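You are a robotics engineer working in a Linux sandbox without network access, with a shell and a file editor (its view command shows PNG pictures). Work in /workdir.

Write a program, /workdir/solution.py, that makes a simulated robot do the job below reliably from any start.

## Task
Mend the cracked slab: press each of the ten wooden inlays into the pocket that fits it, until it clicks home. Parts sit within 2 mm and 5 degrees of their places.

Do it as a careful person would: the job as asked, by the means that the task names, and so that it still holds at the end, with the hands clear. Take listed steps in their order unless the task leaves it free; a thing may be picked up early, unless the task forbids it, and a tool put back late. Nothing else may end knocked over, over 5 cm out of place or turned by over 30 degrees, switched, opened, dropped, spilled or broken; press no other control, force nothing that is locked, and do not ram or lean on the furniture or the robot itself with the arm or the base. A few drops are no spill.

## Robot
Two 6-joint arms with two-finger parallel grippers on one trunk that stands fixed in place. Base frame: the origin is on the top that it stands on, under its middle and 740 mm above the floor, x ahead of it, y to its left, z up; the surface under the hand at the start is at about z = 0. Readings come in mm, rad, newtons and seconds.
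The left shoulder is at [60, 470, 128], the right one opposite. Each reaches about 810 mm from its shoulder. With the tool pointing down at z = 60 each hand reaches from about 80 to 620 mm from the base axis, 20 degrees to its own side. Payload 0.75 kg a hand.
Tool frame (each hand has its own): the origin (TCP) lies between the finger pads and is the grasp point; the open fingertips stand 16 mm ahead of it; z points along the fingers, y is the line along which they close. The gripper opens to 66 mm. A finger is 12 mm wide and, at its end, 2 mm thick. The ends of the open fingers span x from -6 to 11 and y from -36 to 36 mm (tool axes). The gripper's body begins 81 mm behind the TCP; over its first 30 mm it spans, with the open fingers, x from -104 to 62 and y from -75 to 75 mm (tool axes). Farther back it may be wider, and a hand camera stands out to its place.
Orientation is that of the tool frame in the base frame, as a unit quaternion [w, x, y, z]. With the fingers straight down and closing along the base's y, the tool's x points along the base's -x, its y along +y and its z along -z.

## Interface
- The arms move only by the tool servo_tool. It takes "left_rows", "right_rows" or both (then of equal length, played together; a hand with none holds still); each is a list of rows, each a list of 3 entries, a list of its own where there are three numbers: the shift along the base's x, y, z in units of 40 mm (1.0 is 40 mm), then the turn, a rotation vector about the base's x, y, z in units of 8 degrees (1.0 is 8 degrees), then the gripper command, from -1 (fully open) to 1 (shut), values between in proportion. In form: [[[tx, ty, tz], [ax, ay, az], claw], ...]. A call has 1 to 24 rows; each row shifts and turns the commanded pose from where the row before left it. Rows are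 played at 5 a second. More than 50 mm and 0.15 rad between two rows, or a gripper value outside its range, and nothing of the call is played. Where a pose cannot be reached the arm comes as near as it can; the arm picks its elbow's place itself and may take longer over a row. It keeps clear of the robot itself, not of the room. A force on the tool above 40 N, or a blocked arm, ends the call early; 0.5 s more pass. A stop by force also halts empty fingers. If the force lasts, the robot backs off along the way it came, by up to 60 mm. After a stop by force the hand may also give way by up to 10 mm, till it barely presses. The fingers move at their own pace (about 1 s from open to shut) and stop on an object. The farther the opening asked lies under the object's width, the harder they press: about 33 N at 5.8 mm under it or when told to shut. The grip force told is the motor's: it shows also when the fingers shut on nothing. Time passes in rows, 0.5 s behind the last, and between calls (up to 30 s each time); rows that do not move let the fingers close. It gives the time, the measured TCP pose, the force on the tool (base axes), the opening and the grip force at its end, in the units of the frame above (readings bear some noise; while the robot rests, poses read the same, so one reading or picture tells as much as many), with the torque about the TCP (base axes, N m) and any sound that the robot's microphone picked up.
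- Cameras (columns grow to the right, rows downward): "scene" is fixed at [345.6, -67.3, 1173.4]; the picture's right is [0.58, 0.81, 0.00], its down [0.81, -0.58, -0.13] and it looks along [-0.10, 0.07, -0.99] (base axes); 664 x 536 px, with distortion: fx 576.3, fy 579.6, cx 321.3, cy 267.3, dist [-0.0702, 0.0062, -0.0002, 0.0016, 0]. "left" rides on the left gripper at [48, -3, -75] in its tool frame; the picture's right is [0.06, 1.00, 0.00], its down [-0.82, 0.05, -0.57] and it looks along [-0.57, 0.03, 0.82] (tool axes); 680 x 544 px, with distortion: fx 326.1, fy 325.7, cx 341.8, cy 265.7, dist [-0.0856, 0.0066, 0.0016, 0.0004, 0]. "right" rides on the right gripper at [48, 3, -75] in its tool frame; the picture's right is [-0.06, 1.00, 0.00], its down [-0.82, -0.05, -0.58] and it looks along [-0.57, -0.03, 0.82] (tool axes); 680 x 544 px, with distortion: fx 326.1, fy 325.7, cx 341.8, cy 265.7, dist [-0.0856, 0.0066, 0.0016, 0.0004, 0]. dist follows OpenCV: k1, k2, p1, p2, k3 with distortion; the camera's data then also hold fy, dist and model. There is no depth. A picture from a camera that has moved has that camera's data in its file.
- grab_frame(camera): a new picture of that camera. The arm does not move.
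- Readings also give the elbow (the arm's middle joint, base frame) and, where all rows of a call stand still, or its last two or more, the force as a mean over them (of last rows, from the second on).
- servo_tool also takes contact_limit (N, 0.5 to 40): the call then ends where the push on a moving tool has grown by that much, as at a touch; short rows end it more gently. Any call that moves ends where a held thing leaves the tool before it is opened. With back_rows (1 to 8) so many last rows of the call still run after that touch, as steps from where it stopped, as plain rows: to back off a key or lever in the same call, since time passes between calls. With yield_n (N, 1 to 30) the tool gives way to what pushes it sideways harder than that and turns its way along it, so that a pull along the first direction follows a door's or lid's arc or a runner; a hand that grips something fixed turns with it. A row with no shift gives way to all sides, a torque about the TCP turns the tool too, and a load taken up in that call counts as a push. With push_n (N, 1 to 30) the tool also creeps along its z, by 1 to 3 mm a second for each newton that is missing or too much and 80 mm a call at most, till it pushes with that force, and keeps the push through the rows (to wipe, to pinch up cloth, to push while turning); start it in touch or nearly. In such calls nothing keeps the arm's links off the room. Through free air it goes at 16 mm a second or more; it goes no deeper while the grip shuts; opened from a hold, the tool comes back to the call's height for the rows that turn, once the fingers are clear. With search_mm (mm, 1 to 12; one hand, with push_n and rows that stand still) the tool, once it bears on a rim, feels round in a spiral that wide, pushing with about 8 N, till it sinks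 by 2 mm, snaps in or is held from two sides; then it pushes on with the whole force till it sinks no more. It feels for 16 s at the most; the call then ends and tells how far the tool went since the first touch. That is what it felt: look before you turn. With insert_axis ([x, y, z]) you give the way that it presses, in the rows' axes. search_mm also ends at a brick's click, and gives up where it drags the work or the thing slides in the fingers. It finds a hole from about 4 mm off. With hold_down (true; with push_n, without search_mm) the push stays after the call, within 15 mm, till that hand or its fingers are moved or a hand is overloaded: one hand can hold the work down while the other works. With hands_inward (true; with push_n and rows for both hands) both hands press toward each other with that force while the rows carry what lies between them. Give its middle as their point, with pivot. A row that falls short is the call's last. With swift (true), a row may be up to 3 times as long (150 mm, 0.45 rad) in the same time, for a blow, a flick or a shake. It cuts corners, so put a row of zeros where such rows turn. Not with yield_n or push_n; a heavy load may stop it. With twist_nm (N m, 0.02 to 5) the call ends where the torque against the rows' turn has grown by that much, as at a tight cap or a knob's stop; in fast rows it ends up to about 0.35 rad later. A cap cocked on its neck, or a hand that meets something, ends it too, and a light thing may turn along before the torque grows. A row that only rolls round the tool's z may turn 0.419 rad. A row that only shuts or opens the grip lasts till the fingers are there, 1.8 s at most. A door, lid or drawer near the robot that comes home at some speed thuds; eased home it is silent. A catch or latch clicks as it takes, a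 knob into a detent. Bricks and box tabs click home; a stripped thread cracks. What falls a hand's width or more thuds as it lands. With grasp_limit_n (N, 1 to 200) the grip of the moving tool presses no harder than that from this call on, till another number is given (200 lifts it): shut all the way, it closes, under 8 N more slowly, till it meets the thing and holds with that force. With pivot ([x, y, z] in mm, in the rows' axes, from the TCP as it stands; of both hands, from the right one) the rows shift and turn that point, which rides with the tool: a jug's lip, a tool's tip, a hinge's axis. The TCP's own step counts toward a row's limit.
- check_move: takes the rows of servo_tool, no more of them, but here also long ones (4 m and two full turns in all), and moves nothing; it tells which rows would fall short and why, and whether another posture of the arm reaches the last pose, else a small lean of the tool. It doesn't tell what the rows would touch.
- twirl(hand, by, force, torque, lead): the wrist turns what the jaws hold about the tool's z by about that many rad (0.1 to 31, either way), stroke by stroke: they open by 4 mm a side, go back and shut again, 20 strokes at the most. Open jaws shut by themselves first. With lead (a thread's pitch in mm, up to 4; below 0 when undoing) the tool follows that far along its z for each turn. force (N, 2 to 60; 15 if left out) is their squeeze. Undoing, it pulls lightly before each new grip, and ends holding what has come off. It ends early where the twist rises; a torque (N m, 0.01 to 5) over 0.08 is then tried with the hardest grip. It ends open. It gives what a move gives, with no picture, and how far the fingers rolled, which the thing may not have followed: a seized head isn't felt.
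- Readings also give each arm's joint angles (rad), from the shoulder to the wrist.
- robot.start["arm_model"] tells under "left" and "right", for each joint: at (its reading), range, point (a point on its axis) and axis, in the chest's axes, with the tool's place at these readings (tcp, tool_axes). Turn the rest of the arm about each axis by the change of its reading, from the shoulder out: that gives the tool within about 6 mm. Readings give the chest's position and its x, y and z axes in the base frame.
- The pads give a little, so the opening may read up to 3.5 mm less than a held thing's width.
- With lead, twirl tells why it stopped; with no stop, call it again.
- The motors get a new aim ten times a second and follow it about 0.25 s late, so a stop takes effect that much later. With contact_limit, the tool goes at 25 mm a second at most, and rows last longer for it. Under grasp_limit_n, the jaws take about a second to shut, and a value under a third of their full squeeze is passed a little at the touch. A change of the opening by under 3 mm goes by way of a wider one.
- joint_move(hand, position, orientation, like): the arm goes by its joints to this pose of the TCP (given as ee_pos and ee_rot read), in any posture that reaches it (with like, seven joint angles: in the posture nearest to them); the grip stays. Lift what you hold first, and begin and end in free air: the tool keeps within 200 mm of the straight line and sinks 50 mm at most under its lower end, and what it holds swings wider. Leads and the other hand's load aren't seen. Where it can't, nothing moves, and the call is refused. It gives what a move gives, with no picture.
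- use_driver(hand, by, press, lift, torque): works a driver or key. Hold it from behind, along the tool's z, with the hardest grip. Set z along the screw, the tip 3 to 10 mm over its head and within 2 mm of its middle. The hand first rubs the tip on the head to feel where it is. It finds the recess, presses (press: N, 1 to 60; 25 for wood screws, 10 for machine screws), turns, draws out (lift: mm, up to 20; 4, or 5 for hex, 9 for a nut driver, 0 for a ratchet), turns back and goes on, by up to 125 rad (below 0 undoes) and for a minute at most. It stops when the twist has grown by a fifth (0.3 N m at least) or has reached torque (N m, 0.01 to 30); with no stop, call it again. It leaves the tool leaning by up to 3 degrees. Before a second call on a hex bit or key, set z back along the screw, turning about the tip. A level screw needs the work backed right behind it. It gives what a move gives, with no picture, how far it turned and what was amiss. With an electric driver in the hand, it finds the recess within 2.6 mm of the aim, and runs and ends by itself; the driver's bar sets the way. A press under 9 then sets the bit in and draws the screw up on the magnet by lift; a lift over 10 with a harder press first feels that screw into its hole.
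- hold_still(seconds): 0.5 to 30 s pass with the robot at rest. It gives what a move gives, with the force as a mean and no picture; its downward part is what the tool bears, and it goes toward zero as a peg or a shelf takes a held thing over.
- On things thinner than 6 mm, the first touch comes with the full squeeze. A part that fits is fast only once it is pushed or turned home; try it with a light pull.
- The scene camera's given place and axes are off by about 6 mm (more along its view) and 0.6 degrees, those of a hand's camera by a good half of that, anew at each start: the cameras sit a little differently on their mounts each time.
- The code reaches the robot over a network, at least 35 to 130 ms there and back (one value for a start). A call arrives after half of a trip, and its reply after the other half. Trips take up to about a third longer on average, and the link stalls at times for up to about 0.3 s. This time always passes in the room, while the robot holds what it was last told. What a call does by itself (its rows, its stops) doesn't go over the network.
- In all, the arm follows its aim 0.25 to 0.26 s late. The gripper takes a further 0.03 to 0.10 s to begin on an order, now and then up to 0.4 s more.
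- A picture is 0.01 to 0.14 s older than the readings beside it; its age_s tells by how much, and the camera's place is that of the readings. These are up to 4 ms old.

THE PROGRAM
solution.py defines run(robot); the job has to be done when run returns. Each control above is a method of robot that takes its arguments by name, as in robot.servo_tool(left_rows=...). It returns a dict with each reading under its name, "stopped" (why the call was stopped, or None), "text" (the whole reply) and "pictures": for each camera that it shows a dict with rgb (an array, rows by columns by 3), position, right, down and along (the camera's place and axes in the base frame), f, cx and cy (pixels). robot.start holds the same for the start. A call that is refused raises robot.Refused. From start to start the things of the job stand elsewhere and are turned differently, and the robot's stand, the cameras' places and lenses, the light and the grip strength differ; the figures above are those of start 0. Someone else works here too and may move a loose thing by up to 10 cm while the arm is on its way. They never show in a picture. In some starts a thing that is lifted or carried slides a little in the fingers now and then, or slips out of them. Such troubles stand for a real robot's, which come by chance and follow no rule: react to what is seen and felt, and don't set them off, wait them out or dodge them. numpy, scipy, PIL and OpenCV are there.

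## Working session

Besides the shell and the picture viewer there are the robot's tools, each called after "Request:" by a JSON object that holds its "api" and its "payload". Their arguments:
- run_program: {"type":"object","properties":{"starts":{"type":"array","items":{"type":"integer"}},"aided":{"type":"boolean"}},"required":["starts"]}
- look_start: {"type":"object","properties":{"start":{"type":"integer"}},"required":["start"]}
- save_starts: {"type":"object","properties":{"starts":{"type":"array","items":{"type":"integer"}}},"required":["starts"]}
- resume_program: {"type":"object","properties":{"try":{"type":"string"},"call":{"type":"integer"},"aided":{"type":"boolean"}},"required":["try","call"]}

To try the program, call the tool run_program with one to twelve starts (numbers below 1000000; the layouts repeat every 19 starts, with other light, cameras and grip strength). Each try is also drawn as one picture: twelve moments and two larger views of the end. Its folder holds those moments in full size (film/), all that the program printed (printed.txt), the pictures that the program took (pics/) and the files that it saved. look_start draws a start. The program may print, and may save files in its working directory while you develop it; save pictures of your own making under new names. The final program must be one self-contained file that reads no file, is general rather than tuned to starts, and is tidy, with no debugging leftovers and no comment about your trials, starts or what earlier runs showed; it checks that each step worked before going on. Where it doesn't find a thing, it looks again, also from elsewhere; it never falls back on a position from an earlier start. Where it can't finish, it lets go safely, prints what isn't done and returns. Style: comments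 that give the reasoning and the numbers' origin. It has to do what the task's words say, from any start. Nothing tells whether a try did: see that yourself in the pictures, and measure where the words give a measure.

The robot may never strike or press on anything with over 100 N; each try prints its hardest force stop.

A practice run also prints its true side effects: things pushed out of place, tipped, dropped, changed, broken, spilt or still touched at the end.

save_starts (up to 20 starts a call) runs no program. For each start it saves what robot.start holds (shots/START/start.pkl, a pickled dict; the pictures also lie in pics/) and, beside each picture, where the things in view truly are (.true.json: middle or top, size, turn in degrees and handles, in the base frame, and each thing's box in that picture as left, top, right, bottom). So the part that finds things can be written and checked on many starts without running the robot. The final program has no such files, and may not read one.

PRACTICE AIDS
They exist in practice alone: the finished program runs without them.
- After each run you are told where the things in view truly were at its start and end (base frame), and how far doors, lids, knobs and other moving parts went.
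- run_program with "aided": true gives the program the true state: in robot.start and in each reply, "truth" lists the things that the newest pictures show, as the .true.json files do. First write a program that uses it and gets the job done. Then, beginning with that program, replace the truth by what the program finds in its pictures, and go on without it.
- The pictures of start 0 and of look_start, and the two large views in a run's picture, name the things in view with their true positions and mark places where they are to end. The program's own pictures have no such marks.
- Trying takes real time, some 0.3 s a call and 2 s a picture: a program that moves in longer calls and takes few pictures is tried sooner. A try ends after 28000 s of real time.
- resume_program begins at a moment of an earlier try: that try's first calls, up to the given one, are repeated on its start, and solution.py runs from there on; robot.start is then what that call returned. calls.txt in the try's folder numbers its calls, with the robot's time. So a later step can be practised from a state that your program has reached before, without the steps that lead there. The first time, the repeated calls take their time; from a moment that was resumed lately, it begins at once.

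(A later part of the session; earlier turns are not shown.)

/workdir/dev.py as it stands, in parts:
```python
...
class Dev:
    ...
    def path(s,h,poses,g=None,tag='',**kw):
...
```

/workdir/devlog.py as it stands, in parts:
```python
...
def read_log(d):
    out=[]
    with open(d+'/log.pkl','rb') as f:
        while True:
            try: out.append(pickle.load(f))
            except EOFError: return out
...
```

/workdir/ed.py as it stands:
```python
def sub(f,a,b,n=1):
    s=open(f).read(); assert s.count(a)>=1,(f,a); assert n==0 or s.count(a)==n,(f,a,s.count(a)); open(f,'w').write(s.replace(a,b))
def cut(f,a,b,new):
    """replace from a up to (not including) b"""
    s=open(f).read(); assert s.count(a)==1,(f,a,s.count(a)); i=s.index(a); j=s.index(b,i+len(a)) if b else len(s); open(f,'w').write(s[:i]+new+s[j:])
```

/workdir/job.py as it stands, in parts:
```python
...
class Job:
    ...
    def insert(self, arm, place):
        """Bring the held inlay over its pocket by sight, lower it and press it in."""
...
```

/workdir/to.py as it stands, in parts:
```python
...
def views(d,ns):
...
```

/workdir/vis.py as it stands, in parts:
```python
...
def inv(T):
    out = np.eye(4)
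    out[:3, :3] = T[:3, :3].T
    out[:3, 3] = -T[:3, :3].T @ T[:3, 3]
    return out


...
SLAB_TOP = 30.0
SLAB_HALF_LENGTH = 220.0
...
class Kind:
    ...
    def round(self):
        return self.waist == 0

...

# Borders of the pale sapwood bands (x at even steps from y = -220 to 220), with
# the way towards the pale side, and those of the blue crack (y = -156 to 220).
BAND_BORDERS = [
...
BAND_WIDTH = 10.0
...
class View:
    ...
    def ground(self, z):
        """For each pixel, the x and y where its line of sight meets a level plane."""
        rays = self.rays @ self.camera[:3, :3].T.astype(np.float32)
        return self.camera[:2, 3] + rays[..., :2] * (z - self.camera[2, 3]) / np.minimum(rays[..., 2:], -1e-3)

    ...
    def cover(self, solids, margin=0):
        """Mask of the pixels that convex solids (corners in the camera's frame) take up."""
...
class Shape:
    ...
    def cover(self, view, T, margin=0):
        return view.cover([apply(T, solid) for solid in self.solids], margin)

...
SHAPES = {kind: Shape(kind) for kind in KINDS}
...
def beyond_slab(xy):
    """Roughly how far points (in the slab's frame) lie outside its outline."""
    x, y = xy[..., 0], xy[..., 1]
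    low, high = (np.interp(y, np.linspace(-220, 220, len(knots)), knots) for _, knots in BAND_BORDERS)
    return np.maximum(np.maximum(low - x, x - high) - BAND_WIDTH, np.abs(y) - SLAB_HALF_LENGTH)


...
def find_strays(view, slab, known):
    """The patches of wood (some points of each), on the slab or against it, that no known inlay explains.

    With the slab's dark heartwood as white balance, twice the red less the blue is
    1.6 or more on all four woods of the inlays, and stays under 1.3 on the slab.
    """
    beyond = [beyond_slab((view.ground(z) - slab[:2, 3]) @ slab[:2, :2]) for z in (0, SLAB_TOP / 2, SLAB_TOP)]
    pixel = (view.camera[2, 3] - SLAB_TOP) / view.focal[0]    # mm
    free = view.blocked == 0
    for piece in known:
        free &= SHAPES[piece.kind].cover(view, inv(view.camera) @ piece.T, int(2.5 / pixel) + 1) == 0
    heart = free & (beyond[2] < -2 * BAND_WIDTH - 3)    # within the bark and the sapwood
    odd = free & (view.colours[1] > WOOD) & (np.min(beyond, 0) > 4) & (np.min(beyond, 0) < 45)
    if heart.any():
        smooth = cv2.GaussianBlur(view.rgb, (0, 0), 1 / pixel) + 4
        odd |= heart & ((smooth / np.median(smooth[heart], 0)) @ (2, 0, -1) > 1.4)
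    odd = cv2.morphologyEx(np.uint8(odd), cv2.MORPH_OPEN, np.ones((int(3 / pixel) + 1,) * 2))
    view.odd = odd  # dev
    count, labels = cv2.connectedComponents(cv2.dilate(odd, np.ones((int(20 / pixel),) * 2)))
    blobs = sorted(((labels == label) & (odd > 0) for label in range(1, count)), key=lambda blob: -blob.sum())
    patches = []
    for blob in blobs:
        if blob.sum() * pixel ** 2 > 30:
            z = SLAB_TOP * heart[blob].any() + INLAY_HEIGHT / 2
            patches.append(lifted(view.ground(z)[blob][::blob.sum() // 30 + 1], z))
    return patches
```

```bash
cd /workdir && python - <<'E'
from ed import *
sub('vis.py','np.maximum(np.maximum(low - x, x - high) - BAND_WIDTH, np.abs(y) - SLAB_HALF_LENGTH)','np.maximum(np.maximum(low - x, x - high), np.abs(y) - SLAB_HALF_LENGTH)')
sub('vis.py','(beyond[2] < -2 * BAND_WIDTH - 3)    # within the bark and the sapwood','(beyond[2] < -BAND_WIDTH - 3)    # within the sapwood')
sub('vis.py','# Borders of the pale sapwood bands (x at even steps from y = -220 to 220), with\n# the way towards the pale side, and those of the blue crack (y = -156 to 220).',"# The slab's long edges (x at even steps from y = -220 to 220), with the way towards the\n# band of pale sapwood along each, and the borders of the blue crack (y = -156 to 220).")
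E
ls runs | tail -12; grep -n "hunt\|DROP" runs/030_start1054/say.txt | head -20; python - <<'E'
import sys; sys.path.insert(0,'/workdir')
from devlog import *
for d in ('030_start1054','030_start1040'):
    print(d,[(n,kw['camera'][0]) for n,name,kw,r in read_log('/workdir/runs/'+d) if name=='grab_frame'])
E
```

```text
029_start1032
029_start1034
029_start1035
029_start1036
030_start1040
030_start1041
030_start1043
030_start1045
030_start1047
030_start1050
030_start1052
030_start1054
18:DROP round 22 edge [ 404.3 -255.2   30. ] [-0. -0.]
24:hunt [ 436.4 -298.4]
114:DROP round 16 edge [ 205.  -266.1   30. ] [-0. -0.]
120:hunt [ 154.6 -221.3]
122:hunt [592.7  42.2]
124:hunt [497.6 236.2]
126:hunt [348.1 383.5]
128:hunt [ 307.  -270.7]
129:hunt [ 308.4 -110.8]
130:hunt [309.7  49.2]
131:hunt [ 110 -540]
132:hunt [ 110 -340]
133:hunt [ 110 -120]
134:hunt [110 120]
135:hunt [110 340]
136:hunt [110 540]
137:hunt [ 300 -540]
138:hunt [ 300 -340]
139:hunt [300 120]
140:hunt [300 340]
030_start1054 [(1, 's'), (4, 'l'), (6, 'l'), (8, 'l'), (10, 'l'), (13, 'r'), (15, 'r'), (17, 'r'), (19, 'r'), (21, 's'), (23, 'r'), (25, 'r'), (29, 'r'), (39, 's'), (40, 's'), (42, 'r'), (44, 'r'), (46, 'r'), (57, 'r'), (65, 'r'), (67, 'r'), (73, 'r'), (79, 'r'), (81, 'r'), (86, 'r'), (88, 'r'), (90, 'r'), (100, 'r'), (102, 'r'), (106, 'r'), (108, 'r'), (110, 'r'), (120, 'r'), (122, 'r'), (128, 'r'), (130, 'r'), (132, 'r'), (142, 'r'), (144, 'r'), (149, 'r'), (157, 's'), (158, 's'), (160, 'r'), (163, 'l'), (165, 'l'), (167, 'l'), (170, 'r'), (172, 'r'), (175, 'l'), (179, 'r'), (181, 'r'), (183, 'r'), (186, 'l'), (188, 'l'), (190, 'l'), (194, 'r'), (196, 'r'), (199, 'l'), (201, 'l'), (203, 'l'), (206, 'r'), (208, 'r'), (210, 'r'), (213, 'l'), (215, 'l'), (217, 'l'), (222, 's'), (224, 'l'), (226, 'l'),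 (231, 'l'), (235, 'l'), (237, 'l'), (250, 'r'), (252, 'r'), (256, 'r'), (264, 's'), (265, 's'), (267, 'r'), (269, 'r'), (271, 'r'), (273, 'r'), (276, 'l'), (280, 'r'), (284, 'r'), (287, 'r'), (290, 'l'), (292, 'l'), (295, 'l'), (299, 'r'), (301, 'r'), (304, 'l'), (306, 'l'), (308, 'l'), (311, 'r'), (313, 'r'), (315, 'r'), (318, 'l'), (320, 'l'), (322, 'l'), (327, 's'), (329, 'l'), (331, 'l'), (336, 'l'), (339, 'l'), (347, 'r'), (349, 'r'), (356, 'r'), (359, 'r'), (361, 'r'), (373, 'r'), (375, 'r'), (379, 'r'), (381, 'r'), (388, 'l'), (390, 'l'), (396, 'l'), (398, 'l'), (400, 'l'), (411, 'r'), (414, 'r'), (422, 'r'), (428, 'r'), (430, 'r'), (434, 'r'), (436, 'r'), (438, 'r'), (450, 'r'), (453, 'l'), (455, 'l'), (465, 'l'), (472, 'r'), (474, 'r'), (478, 'r'), (480, 'r'), (482, 'r'), (495, 'l'), (497, 'l'), (502, 'l'), (510, 's'), (511, 's'), (513, 'l'), (516, 'r'), (518, 'r'), (521, 'l'), (525, 'r'), (527, 'r'), (530, 'r'), (533, 'l'), (536, 'l'), (540, 'l'), (544, 'r'), (546, 'r'), (549, 'l'), (551, 'l'), (553, 'l'), (556, 'r'), (558, 'r'), (560, 'r'), (563, 'l'), (565, 'l'), (567, 'l'), (572, 's'), (574, 'l'), (576, 'l'), (580, 'l'), (583, 'l'), (585, 'l'), (597, 's'), (599, 'r'), (601, 'r'), (604, 'l'), (608, 'r'), (612, 'r'), (615, 'r'), (618, 'l'), (620, 'l'), (623, 'l'), (627, 'r'), (629, 'r'), (632, 'l'), (634, 'l'), (636, 'l'), (639, 'r'), (641, 'r'), (643, 'r'), (646, 'l'), (648, 'l'), (650, 'l'), (655, 's'), (656, 's'), (658, 'r'), (660, 'r'), (663, 'l'), (666, 'r'), (669, 'r'), (671, 'r'), (674, 'l'), (677, 'l'), (681, 'l'), (685, 'r'), (687, 'r'), (690, 'l'), (692, 'l'), (694, 'l'), (697, 'r'), (699, 'r'), (701, 'r'), (704, 'l'), (706, 'l'), (708, 'l'), (713, 's'), (714, 's'), (716, 'r'), (718, 'r'), (721, 'l'), (725, 'r'), (728, 'r'), (730, 'r'), (734, 'l'),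 (738, 'l'), (740, 'l'), (744, 'r'), (746, 'r'), (749, 'l'), (752, 'l'), (754, 'l'), (757, 'r'), (759, 'r'), (761, 'r'), (764, 'l'), (767, 'l'), (769, 'l'), (774, 's'), (775, 's'), (777, 'r'), (779, 'r'), (782, 'l'), (785, 'r'), (788, 'r'), (792, 'r'), (796, 'l'), (799, 'l'), (802, 'l'), (806, 'r'), (808, 'r'), (811, 'l'), (814, 'l'), (816, 'l'), (819, 'r'), (821, 'r'), (823, 'r'), (826, 'l'), (828, 'l'), (830, 'l'), (835, 's'), (836, 's'), (839, 'r'), (841, 'r'), (846, 'l'), (851, 'r'), (854, 'r'), (856, 'r'), (861, 'l'), (863, 'l'), (867, 'l'), (872, 'r'), (876, 'r'), (881, 'l'), (883, 'l'), (887, 'l'), (891, 'r'), (894, 'r'), (896, 'r'), (899, 'l'), (902, 'l'), (904, 'l'), (909, 's'), (910, 's'), (912, 'r'), (915, 'r'), (919, 'l'), (923, 'r'), (925, 'r'), (928, 'r'), (931, 'l'), (933, 'l'), (937, 'l'), (941, 'r'), (943, 'r'), (946, 'l'), (949, 'l'), (952, 'l'), (955, 'r'), (958, 'r'), (962, 'r'), (966, 'l'), (968, 'l'), (971, 'l'), (976, 's'), (977, 's'), (979, 'r'), (981, 'r'), (985, 'l'), (989, 'r'), (992, 'r'), (994, 'r'), (998, 'l'), (1001, 'l'), (1004, 'l'), (1008, 'r'), (1010, 'r'), (1014, 'l'), (1016, 'l'), (1019, 'l'), (1023, 'r'), (1027, 'r'), (1030, 'r'), (1033, 'l'), (1035, 'l'), (1037, 'l'), (1043, 's'), (1044, 's'), (1047, 'r'), (1049, 'r'), (1051, 'r'), (1054, 'r'), (1056, 'r'), (1058, 'r'), (1063, 'l'), (1065, 'l'), (1069, 'l'), (1074, 'r'), (1076, 'r'), (1081, 'l'), (1083, 'l'), (1087, 'l'), (1092, 'r'), (1094, 'r'), (1097, 'r'), (1101, 'l'), (1103, 'l'), (1105, 'l'), (1111, 's'), (1112, 's'), (1114, 'r'), (1116, 'r'), (1120, 'l'), (1125, 'r'), (1128, 'r'), (1131, 'r'), (1135, 'l'), (1138, 'l'), (1142, 'l'), (1147, 'r'), (1150, 'r'), (1153, 'l'), (1155, 'l'), (1158, 'l'), (1162, 'r'), (1165, 'r'), (1168, 'r'), (1171, 'l'), (1173, 'l'), (1175, 'l'), (1181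, 's'), (1182, 's'), (1184, 'r'), (1186, 'r'), (1188, 'r'), (1191, 'r'), (1193, 'r'), (1196, 'r'), (1198, 'r'), (1201, 'l'), (1203, 'l'), (1207, 'r'), (1209, 'r'), (1212, 'l'), (1214, 'l'), (1216, 'l'), (1219, 'r'), (1221, 'r'), (1223, 'r'), (1226, 'l'), (1228, 'l'), (1230, 'l'), (1235, 's'), (1236, 's'), (1238, 'r'), (1241, 'l'), (1244, 'r'), (1249, 's'), (1250, 's'), (1252, 'r'), (1254, 'r'), (1257, 'l'), (1261, 'r'), (1264, 'r'), (1266, 'r'), (1269, 'l'), (1272, 'l'), (1276, 'l'), (1280, 'r'), (1282, 'r'), (1285, 'l'), (1287, 'l'), (1289, 'l'), (1292, 'r'), (1294, 'r'), (1296, 'r'), (1299, 'l'), (1301, 'l'), (1303, 'l'), (1308, 's'), (1309, 's'), (1311, 'r'), (1314, 'l'), (1317, 'r'), (1319, 'r'), (1324, 's'), (1325, 's'), (1327, 'r'), (1329, 'r'), (1332, 'l'), (1335, 'r'), (1338, 'r'), (1341, 'r'), (1344, 'l'), (1346, 'l'), (1349, 'l'), (1353, 'r'), (1355, 'r'), (1358, 'l'), (1360, 'l'), (1362, 'l'), (1365, 'r'), (1367, 'r'), (1369, 'r'), (1373, 'l'), (1375, 'l'), (1377, 'l')]
030_start1040 [(1, 's'), (4, 'l'), (6, 'l'), (8, 'l'), (10, 'l'), (13, 'r'), (15, 'r'), (17, 'r'), (19, 'r'), (21, 's'), (23, 'l'), (25, 'l'), (29, 'l'), (38, 's'), (39, 's'), (41, 'l'), (43, 'l'), (45, 'l'), (53, 'l'), (60, 'l'), (62, 'l'), (69, 'l'), (75, 'l'), (78, 'l'), (85, 'l'), (87, 'l'), (89, 'l'), (101, 'l'), (111, 'l'), (120, 'l'), (130, 'l'), (133, 'l'), (135, 'l'), (141, 'l'), (147, 'l'), (149, 'l'), (155, 'l'), (161, 'l'), (163, 'l'), (168, 'l'), (170, 'l'), (172, 'l'), (183, 'l'), (185, 'l'), (187, 'l'), (194, 'l'), (197, 'l'), (199, 'l'), (210, 'l'), (212, 'l'), (216, 'l'), (218, 'l'), (220, 'l'), (232, 'r'), (234, 'r'), (238, 'r'), (241, 'r'), (248, 'r'), (250, 'r'), (254, 'r'), (265, 's'), (266, 's'), (268, 'r'), (270, 'r'), (273, 'l'), (275, 'l'), (278, 'r'), (281, 'l'), (283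, 'l'), (286, 'r'), (289, 'r'), (291, 'r'), (294, 'l'), (296, 'l'), (299, 'r'), (301, 'r'), (304, 'l'), (306, 'l'), (309, 'r'), (311, 'r'), (313, 'r'), (316, 'l'), (318, 'l'), (320, 'l'), (325, 's'), (328, 'l'), (330, 'l'), (336, 'l'), (339, 'l'), (341, 'l'), (356, 'r'), (358, 'r'), (362, 'r'), (365, 'r'), (371, 's'), (373, 'r'), (379, 'r'), (384, 's'), (386, 'r'), (388, 'r'), (392, 'r'), (395, 'r'), (400, 's'), (402, 'r'), (409, 'r'), (415, 's'), (418, 'r'), (420, 'r'), (424, 'r'), (432, 's'), (433, 's'), (435, 'r'), (437, 'r'), (440, 'l'), (442, 'l'), (445, 'r'), (447, 'r'), (450, 'r'), (453, 'l'), (456, 'l'), (460, 'r'), (462, 'r'), (465, 'l'), (467, 'l'), (470, 'r'), (472, 'r'), (474, 'r'), (477, 'l'), (479, 'l'), (481, 'l'), (486, 's'), (488, 'r'), (490, 'r'), (498, 'r'), (504, 'r'), (507, 'r'), (511, 'r'), (513, 'r'), (515, 'r'), (527, 'r'), (529, 'r'), (533, 'r'), (536, 'r'), (541, 's'), (543, 'r'), (550, 'r'), (555, 's'), (557, 'r'), (559, 'r'), (563, 'r'), (565, 'r'), (567, 'r'), (573, 's'), (575, 'r'), (579, 's'), (581, 'r'), (587, 'r'), (592, 's'), (594, 'r'), (596, 'r'), (600, 'r'), (603, 'r'), (605, 'r'), (611, 's'), (614, 'r'), (621, 'r'), (626, 's'), (628, 'r'), (631, 'r'), (635, 'r'), (637, 'r'), (641, 's'), (643, 'r'), (649, 'r'), (654, 's'), (656, 'r'), (658, 'r'), (663, 'r'), (665, 'r'), (673, 'l'), (675, 'l'), (684, 'l'), (687, 'l'), (689, 'l'), (699, 'l'), (701, 'l'), (706, 'l'), (708, 'l'), (715, 'r'), (717, 'r'), (722, 'r'), (725, 'r'), (727, 'r'), (731, 'r'), (744, 'r'), (746, 'r'), (750, 'r'), (758, 's'), (759, 's'), (761, 'r'), (763, 'r'), (766, 'l'), (768, 'l'), (771, 'r'), (773, 'r'), (776, 'r'), (779, 'l'), (782, 'l'), (785, 'r'), (787, 'r'), (790, 'l'), (792, 'l'), (795, 'r'), (797, 'r'), (799, 'r'), (802, 'l'), (804, 'l'), (806, 'l'), (811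, 's'), (813, 'r'), (815, 'r'), (823, 'r'), (831, 'l'), (833, 'l'), (838, 'l'), (840, 'l'), (842, 'l'), (853, 'l'), (863, 'r'), (866, 'r'), (871, 'r'), (874, 'r'), (876, 'r')]
```

```bash
cd /workdir && python to.py 030_start1054 158 160 170 222 2>&1 | tail -5
```

```text
158 [array([ 195.3, -270.6,   11. ])]
160 [array([ 192. , -268.1,   11. ])]
170 [array([ 198.7, -270.5,   11. ])]
222 [array([ 195.3, -270.6,   11. ])]
```

View /workdir/v/a.png

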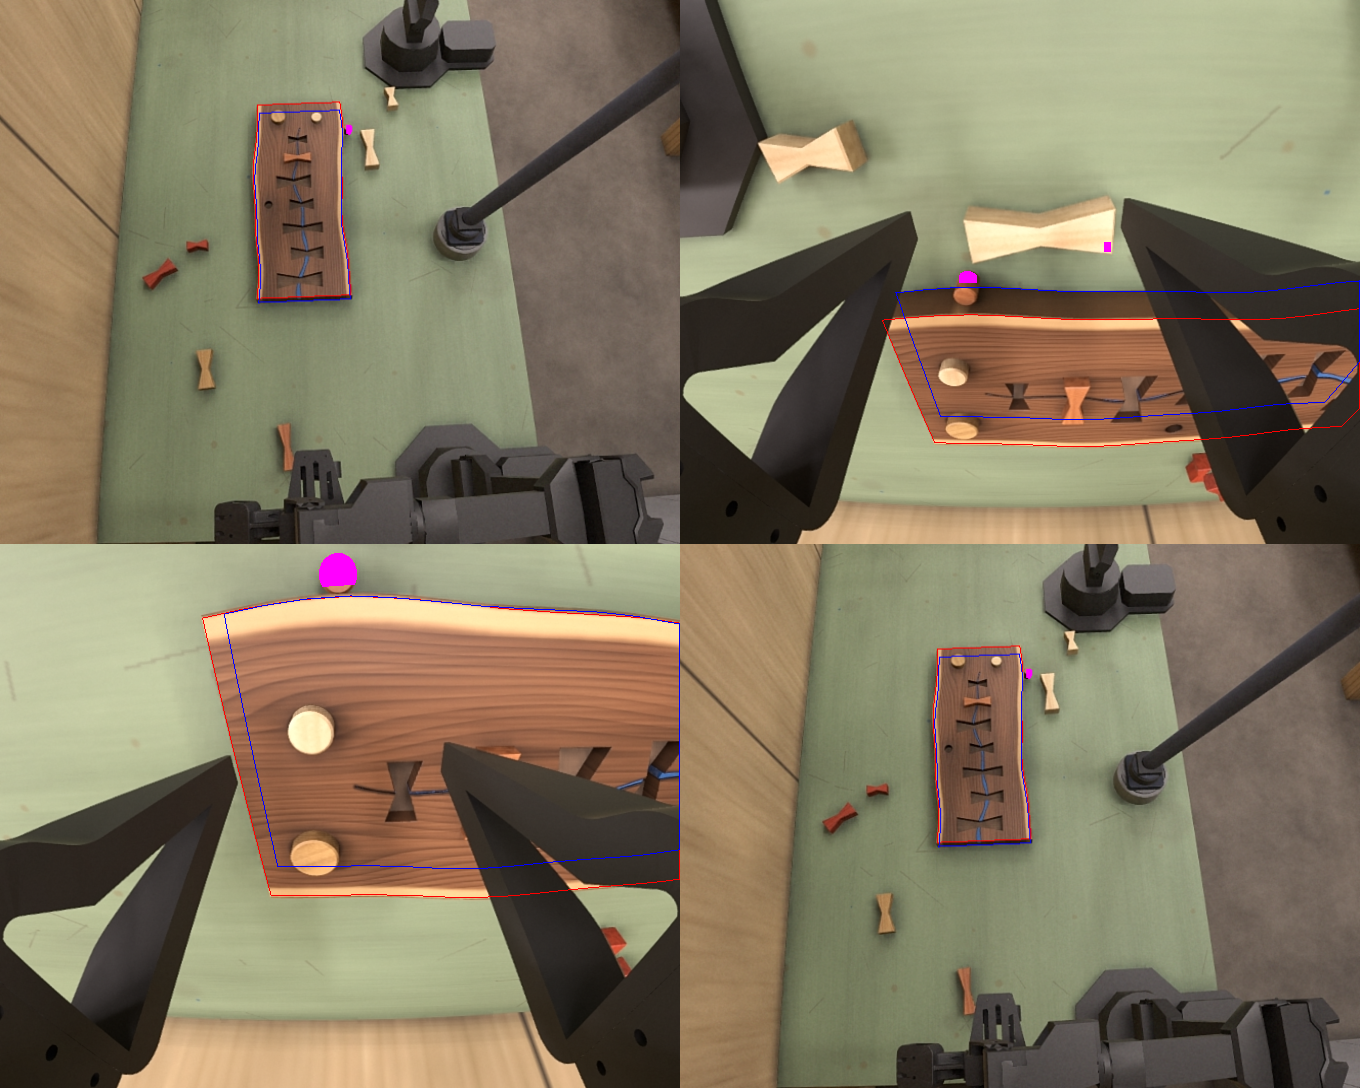

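```bash
cd /workdir && cat > tg.py <<'E'
"""green ratio on the slab's heart, over many recorded pictures"""
from to import *
def top(v,room):
    slab=room.slab
    beyond=beyond_slab((v.ground(SLAB_TOP)-slab[:2,3])@slab[:2,:2]); pixel=(v.camera[2,3]-SLAB_TOP)/v.focal[0]
    free=v.blocked==0
    for p in room.inlays: free&=SHAPES[p.kind].cover(v,inv(v.camera)@p.T,int(2.5/pixel)+1)==0
    heart=free&(beyond<-BAND_WIDTH-3)
    if heart.sum()<500: return None
    s=cv2.GaussianBlur(v.rgb,(0,0),1/pixel)+4; med=np.median(s[heart],0); s=s/med
    k=np.ones((int(5/pixel)+1,)*2); out=[]
    for m in (s@(2,0,-1),s[...,1],np.minimum(s[...,0]*1.15,s[...,1])):
        e=cv2.erode(np.where(heart,m,0).astype('f4'),k); out.append(e.max())
    return med,np.round(out,2).tolist()
for d in sys.argv[1:]:
    L=read_log('runs/'+d); ns=[n for n,name,kw,r in L if name=='grab_frame' and kw['camera']=='scene' and n>5][:5]
    for n,job,arm,v in views('runs/'+d,ns):
        if job.scene_camera is not None: print(d,n,top(v,job.room),list(k.name for k in job.room.fallen))
E
python tg.py 030_start1040 030_start1041 030_start1043 030_start1045 030_start1047 030_start1050 030_start1052 029_start1020 029_start1032 029_start1034 029_start1035 029_start1036 2>&1 | tail -70; python to.py 030_start1040 266 278 281 286
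```

```text
030_start1040 21 (array([154.1, 110.2,  87.5], dtype=float32), [1.2300000190734863, 1.149999976158142, 1.149999976158142]) []
030_start1040 38 (array([154.2, 110.1,  87.5], dtype=float32), [1.2200000286102295, 1.149999976158142, 1.149999976158142]) ['butterfly 80']
030_start1040 39 (array([154.2, 110.2,  87.5], dtype=float32), [1.2300000190734863, 1.149999976158142, 1.149999976158142]) ['butterfly 80']
030_start1040 265 (array([153.2, 109.2,  86.9], dtype=float32), [1.2300000190734863, 2.3499999046325684, 1.940000057220459]) ['round 22']
030_start1040 266 (array([153.4, 109.3,  87. ], dtype=float32), [1.2300000190734863, 2.3399999141693115, 1.940000057220459]) ['round 22']
030_start1041 21 (array([96.4, 68.7, 52.4], dtype=float32), [1.2300000190734863, 1.1399999856948853, 1.1399999856948853]) []
030_start1041 37 (array([95.6, 68.1, 52. ], dtype=float32), [1.9800000190734863, 1.3700000047683716, 1.3700000047683716]) ['butterfly 56']
030_start1041 38 (array([95.6, 68.3, 52.1], dtype=float32), [2.0, 1.3700000047683716, 1.3700000047683716]) ['butterfly 56']
030_start1041 181 (array([95.8, 68. , 51.9], dtype=float32), [2.0, 1.399999976158142, 1.399999976158142]) ['butterfly 80']
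030_start1041 182 (array([95.8, 68. , 51.9], dtype=float32), [1.9900000095367432, 1.409999966621399, 1.409999966621399]) ['butterfly 80']
030_start1043 21 (array([124.4,  93.9,  82.1], dtype=float32), [1.2100000381469727, 1.590000033378601, 1.5199999809265137]) []
030_start1043 128 (array([123.5,  93.2,  81.8], dtype=float32), [1.8200000524520874, 1.600000023841858, 1.5099999904632568]) ['butterfly 56']
030_start1043 129 (array([123.6,  93.4,  81.9], dtype=float32), [1.8200000524520874, 1.5700000524520874, 1.4900000095367432]) ['butterfly 56']
030_start1043 195 (array([123.7,  93.5,  82.1], dtype=float32), [1.4900000095367432, 1.590000033378601, 1.5099999904632568]) ['butterfly 72']
030_start1043 196 (array([123.7,  93.4,  82. ], dtype=float32), [1.5099999904632568, 1.5800000429153442, 1.4900000095367432]) ['butterfly 72']
030_start1045 21 (array([128.4,  97.1,  81.6], dtype=float32), [1.25, 1.440000057220459, 1.2999999523162842]) []
030_start1045 60 (array([128.8,  97.3,  81.8], dtype=float32), [1.6799999475479126, 1.909999966621399, 1.909999966621399]) ['round 22']
030_start1045 61 (array([128.7,  97.2,  81.8], dtype=float32), [1.6799999475479126, 1.9199999570846558, 1.9199999570846558]) ['round 22']
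030_start1045 140 (array([128.4,  97.1,  81.7], dtype=float32), [1.2599999904632568, 1.4600000381469727, 1.3200000524520874]) ['round 30']
030_start1045 141 (array([128.2,  97. ,  81.5], dtype=float32), [1.2699999809265137, 1.4199999570846558, 1.2899999618530273]) ['round 30']
030_start1047 21 (array([132.9,  97.6,  77.4], dtype=float32), [1.1799999475479126, 1.5800000429153442, 1.440000057220459]) []
030_start1047 118 (array([132.5,  97.1,  77.2], dtype=float32), [1.7200000286102295, 1.600000023841858, 1.600000023841858]) ['butterfly 72']
030_start1047 119 (array([132.5,  97. ,  77.2], dtype=float32), [1.7100000381469727, 1.6100000143051147, 1.6100000143051147]) ['butterfly 72']
030_start1047 296 (array([132.1,  97.1,  77.6], dtype=float32), [1.6399999856948853, 1.8799999952316284, 1.8799999952316284]) ['butterfly 88']
030_start1047 297 (array([132.1,  97.1,  77.5], dtype=float32), [1.6399999856948853, 1.8700000047683716, 1.8700000047683716]) ['butterfly 88']
030_start1050 21 (array([123.5,  98.7,  85.5], dtype=float32), [1.2000000476837158, 1.4299999475479126, 1.3700000047683716]) []
030_start1050 37 (array([123.9,  99. ,  85.7], dtype=float32), [1.1799999475479126, 1.4500000476837158, 1.399999976158142]) ['round 22']
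030_start1050 38 (array([124. ,  99.1,  85.7], dtype=float32), [1.190000057220459, 1.4500000476837158, 1.3700000047683716]) ['round 22']
030_start1050 120 (array([123.1,  98.6,  85.4], dtype=float32), [1.8200000524520874, 2.130000114440918, 2.130000114440918]) ['butterfly 48']
030_start1050 121 (array([123.4,  98.6,  85.4], dtype=float32), [1.809999942779541, 2.140000104904175, 2.140000104904175]) ['butterfly 48']
030_start1052 21 (array([100.7,  75.1,  61.7], dtype=float32), [1.2000000476837158, 1.159999966621399, 1.159999966621399]) []
030_start1052 37 (array([101.1,  75.4,  61.9], dtype=float32), [1.8200000524520874, 1.25, 1.25]) ['butterfly 56']
030_start1052 38 (array([101.2,  75.4,  61.9], dtype=float32), [1.850000023841858, 1.2400000095367432, 1.2400000095367432]) ['butterfly 56']
030_start1052 120 (array([100.4,  75. ,  61.7], dtype=float32), [1.850000023841858, 1.309999942779541, 1.309999942779541]) ['round 16']
030_start1052 121 (array([100.4,  75. ,  61.7], dtype=float32), [1.850000023841858, 1.2999999523162842, 1.2999999523162842]) ['round 16']
029_start1020 21 (array([137.1, 109.4,  98.3], dtype=float32), [1.1799999475479126, 1.149999976158142, 1.149999976158142]) []
029_start1020 58 (array([136.6, 109.1,  98. ], dtype=float32), [1.1799999475479126, 1.149999976158142, 1.149999976158142]) ['butterfly 80']
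029_start1020 59 (array([136.7, 109.1,  98. ], dtype=float32), [1.190000057220459, 1.1699999570846558, 1.1699999570846558]) ['butterfly 80']
029_start1020 167 (array([137. , 109. ,  98.1], dtype=float32), [1.2000000476837158, 1.149999976158142, 1.149999976158142]) []
029_start1020 299 (array([134.9, 107.6,  97.5], dtype=float32), [1.2000000476837158, 1.1799999475479126, 1.1799999475479126]) ['butterfly 88']
029_start1032 21 (array([105.4,  86.5,  81.3], dtype=float32), [1.2100000381469727, 1.5199999809265137, 1.3799999952316284]) []
029_start1032 35 (array([105.3,  86.4,  81.1], dtype=float32), [1.2100000381469727, 1.5299999713897705, 1.399999976158142]) ['butterfly 56']
029_start1032 36 (array([105.3,  86.4,  81.2], dtype=float32), [1.2200000286102295, 1.5299999713897705, 1.3899999856948853]) ['butterfly 56']
029_start1032 45 (array([105.4,  86.5,  81.2], dtype=float32), [1.2100000381469727, 1.5399999618530273, 1.3899999856948853]) ['butterfly 56']
029_start1032 46 (array([105.4,  86.5,  81.2], dtype=float32), [1.2100000381469727, 1.5199999809265137, 1.3799999952316284]) ['butterfly 56']
029_start1034 21 (array([105.5,  78.3,  62.7], dtype=float32), [1.2300000190734863, 1.1799999475479126, 1.1799999475479126]) []
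029_start1034 104 (array([105.6,  78.2,  62.7], dtype=float32), [1.2200000286102295, 1.190000057220459, 1.190000057220459]) ['round 22']
029_start1034 105 (array([105.5,  78.1,  62.6], dtype=float32), [1.2300000190734863, 1.190000057220459, 1.190000057220459]) ['round 22']
029_start1034 167 (array([105.5,  78.2,  62.6], dtype=float32), [1.2300000190734863, 1.190000057220459, 1.190000057220459]) ['round 22']
029_start1034 354 (array([105.3,  77.4,  62.3], dtype=float32), [1.2200000286102295, 1.1799999475479126, 1.1799999475479126]) ['butterfly 40']
029_start1035 21 (array([131.9, 100.4,  89.3], dtype=float32), [1.2200000286102295, 1.25, 1.159999966621399]) []
029_start1035 51 (array([131.9, 100.4,  89.2], dtype=float32), [1.2200000286102295, 1.25, 1.159999966621399]) []
029_start1035 131 (array([129.5,  98.1,  87.1], dtype=float32), [1.2200000286102295, 1.2799999713897705, 1.1699999570846558]) []
029_start1035 145 (array([131.5, 100.1,  89.1], dtype=float32), [1.2300000190734863, 1.2300000190734863, 1.1699999570846558]) []
029_start1036 21 (array([115.2,  93.8,  84. ], dtype=float32), [1.190000057220459, 1.4500000476837158, 1.4299999475479126]) []
029_start1036 205 (array([114.3,  93. ,  83.7], dtype=float32), [1.2200000286102295, 1.4500000476837158, 1.4199999570846558]) []
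266 []
278 []
281 []
286 []
```

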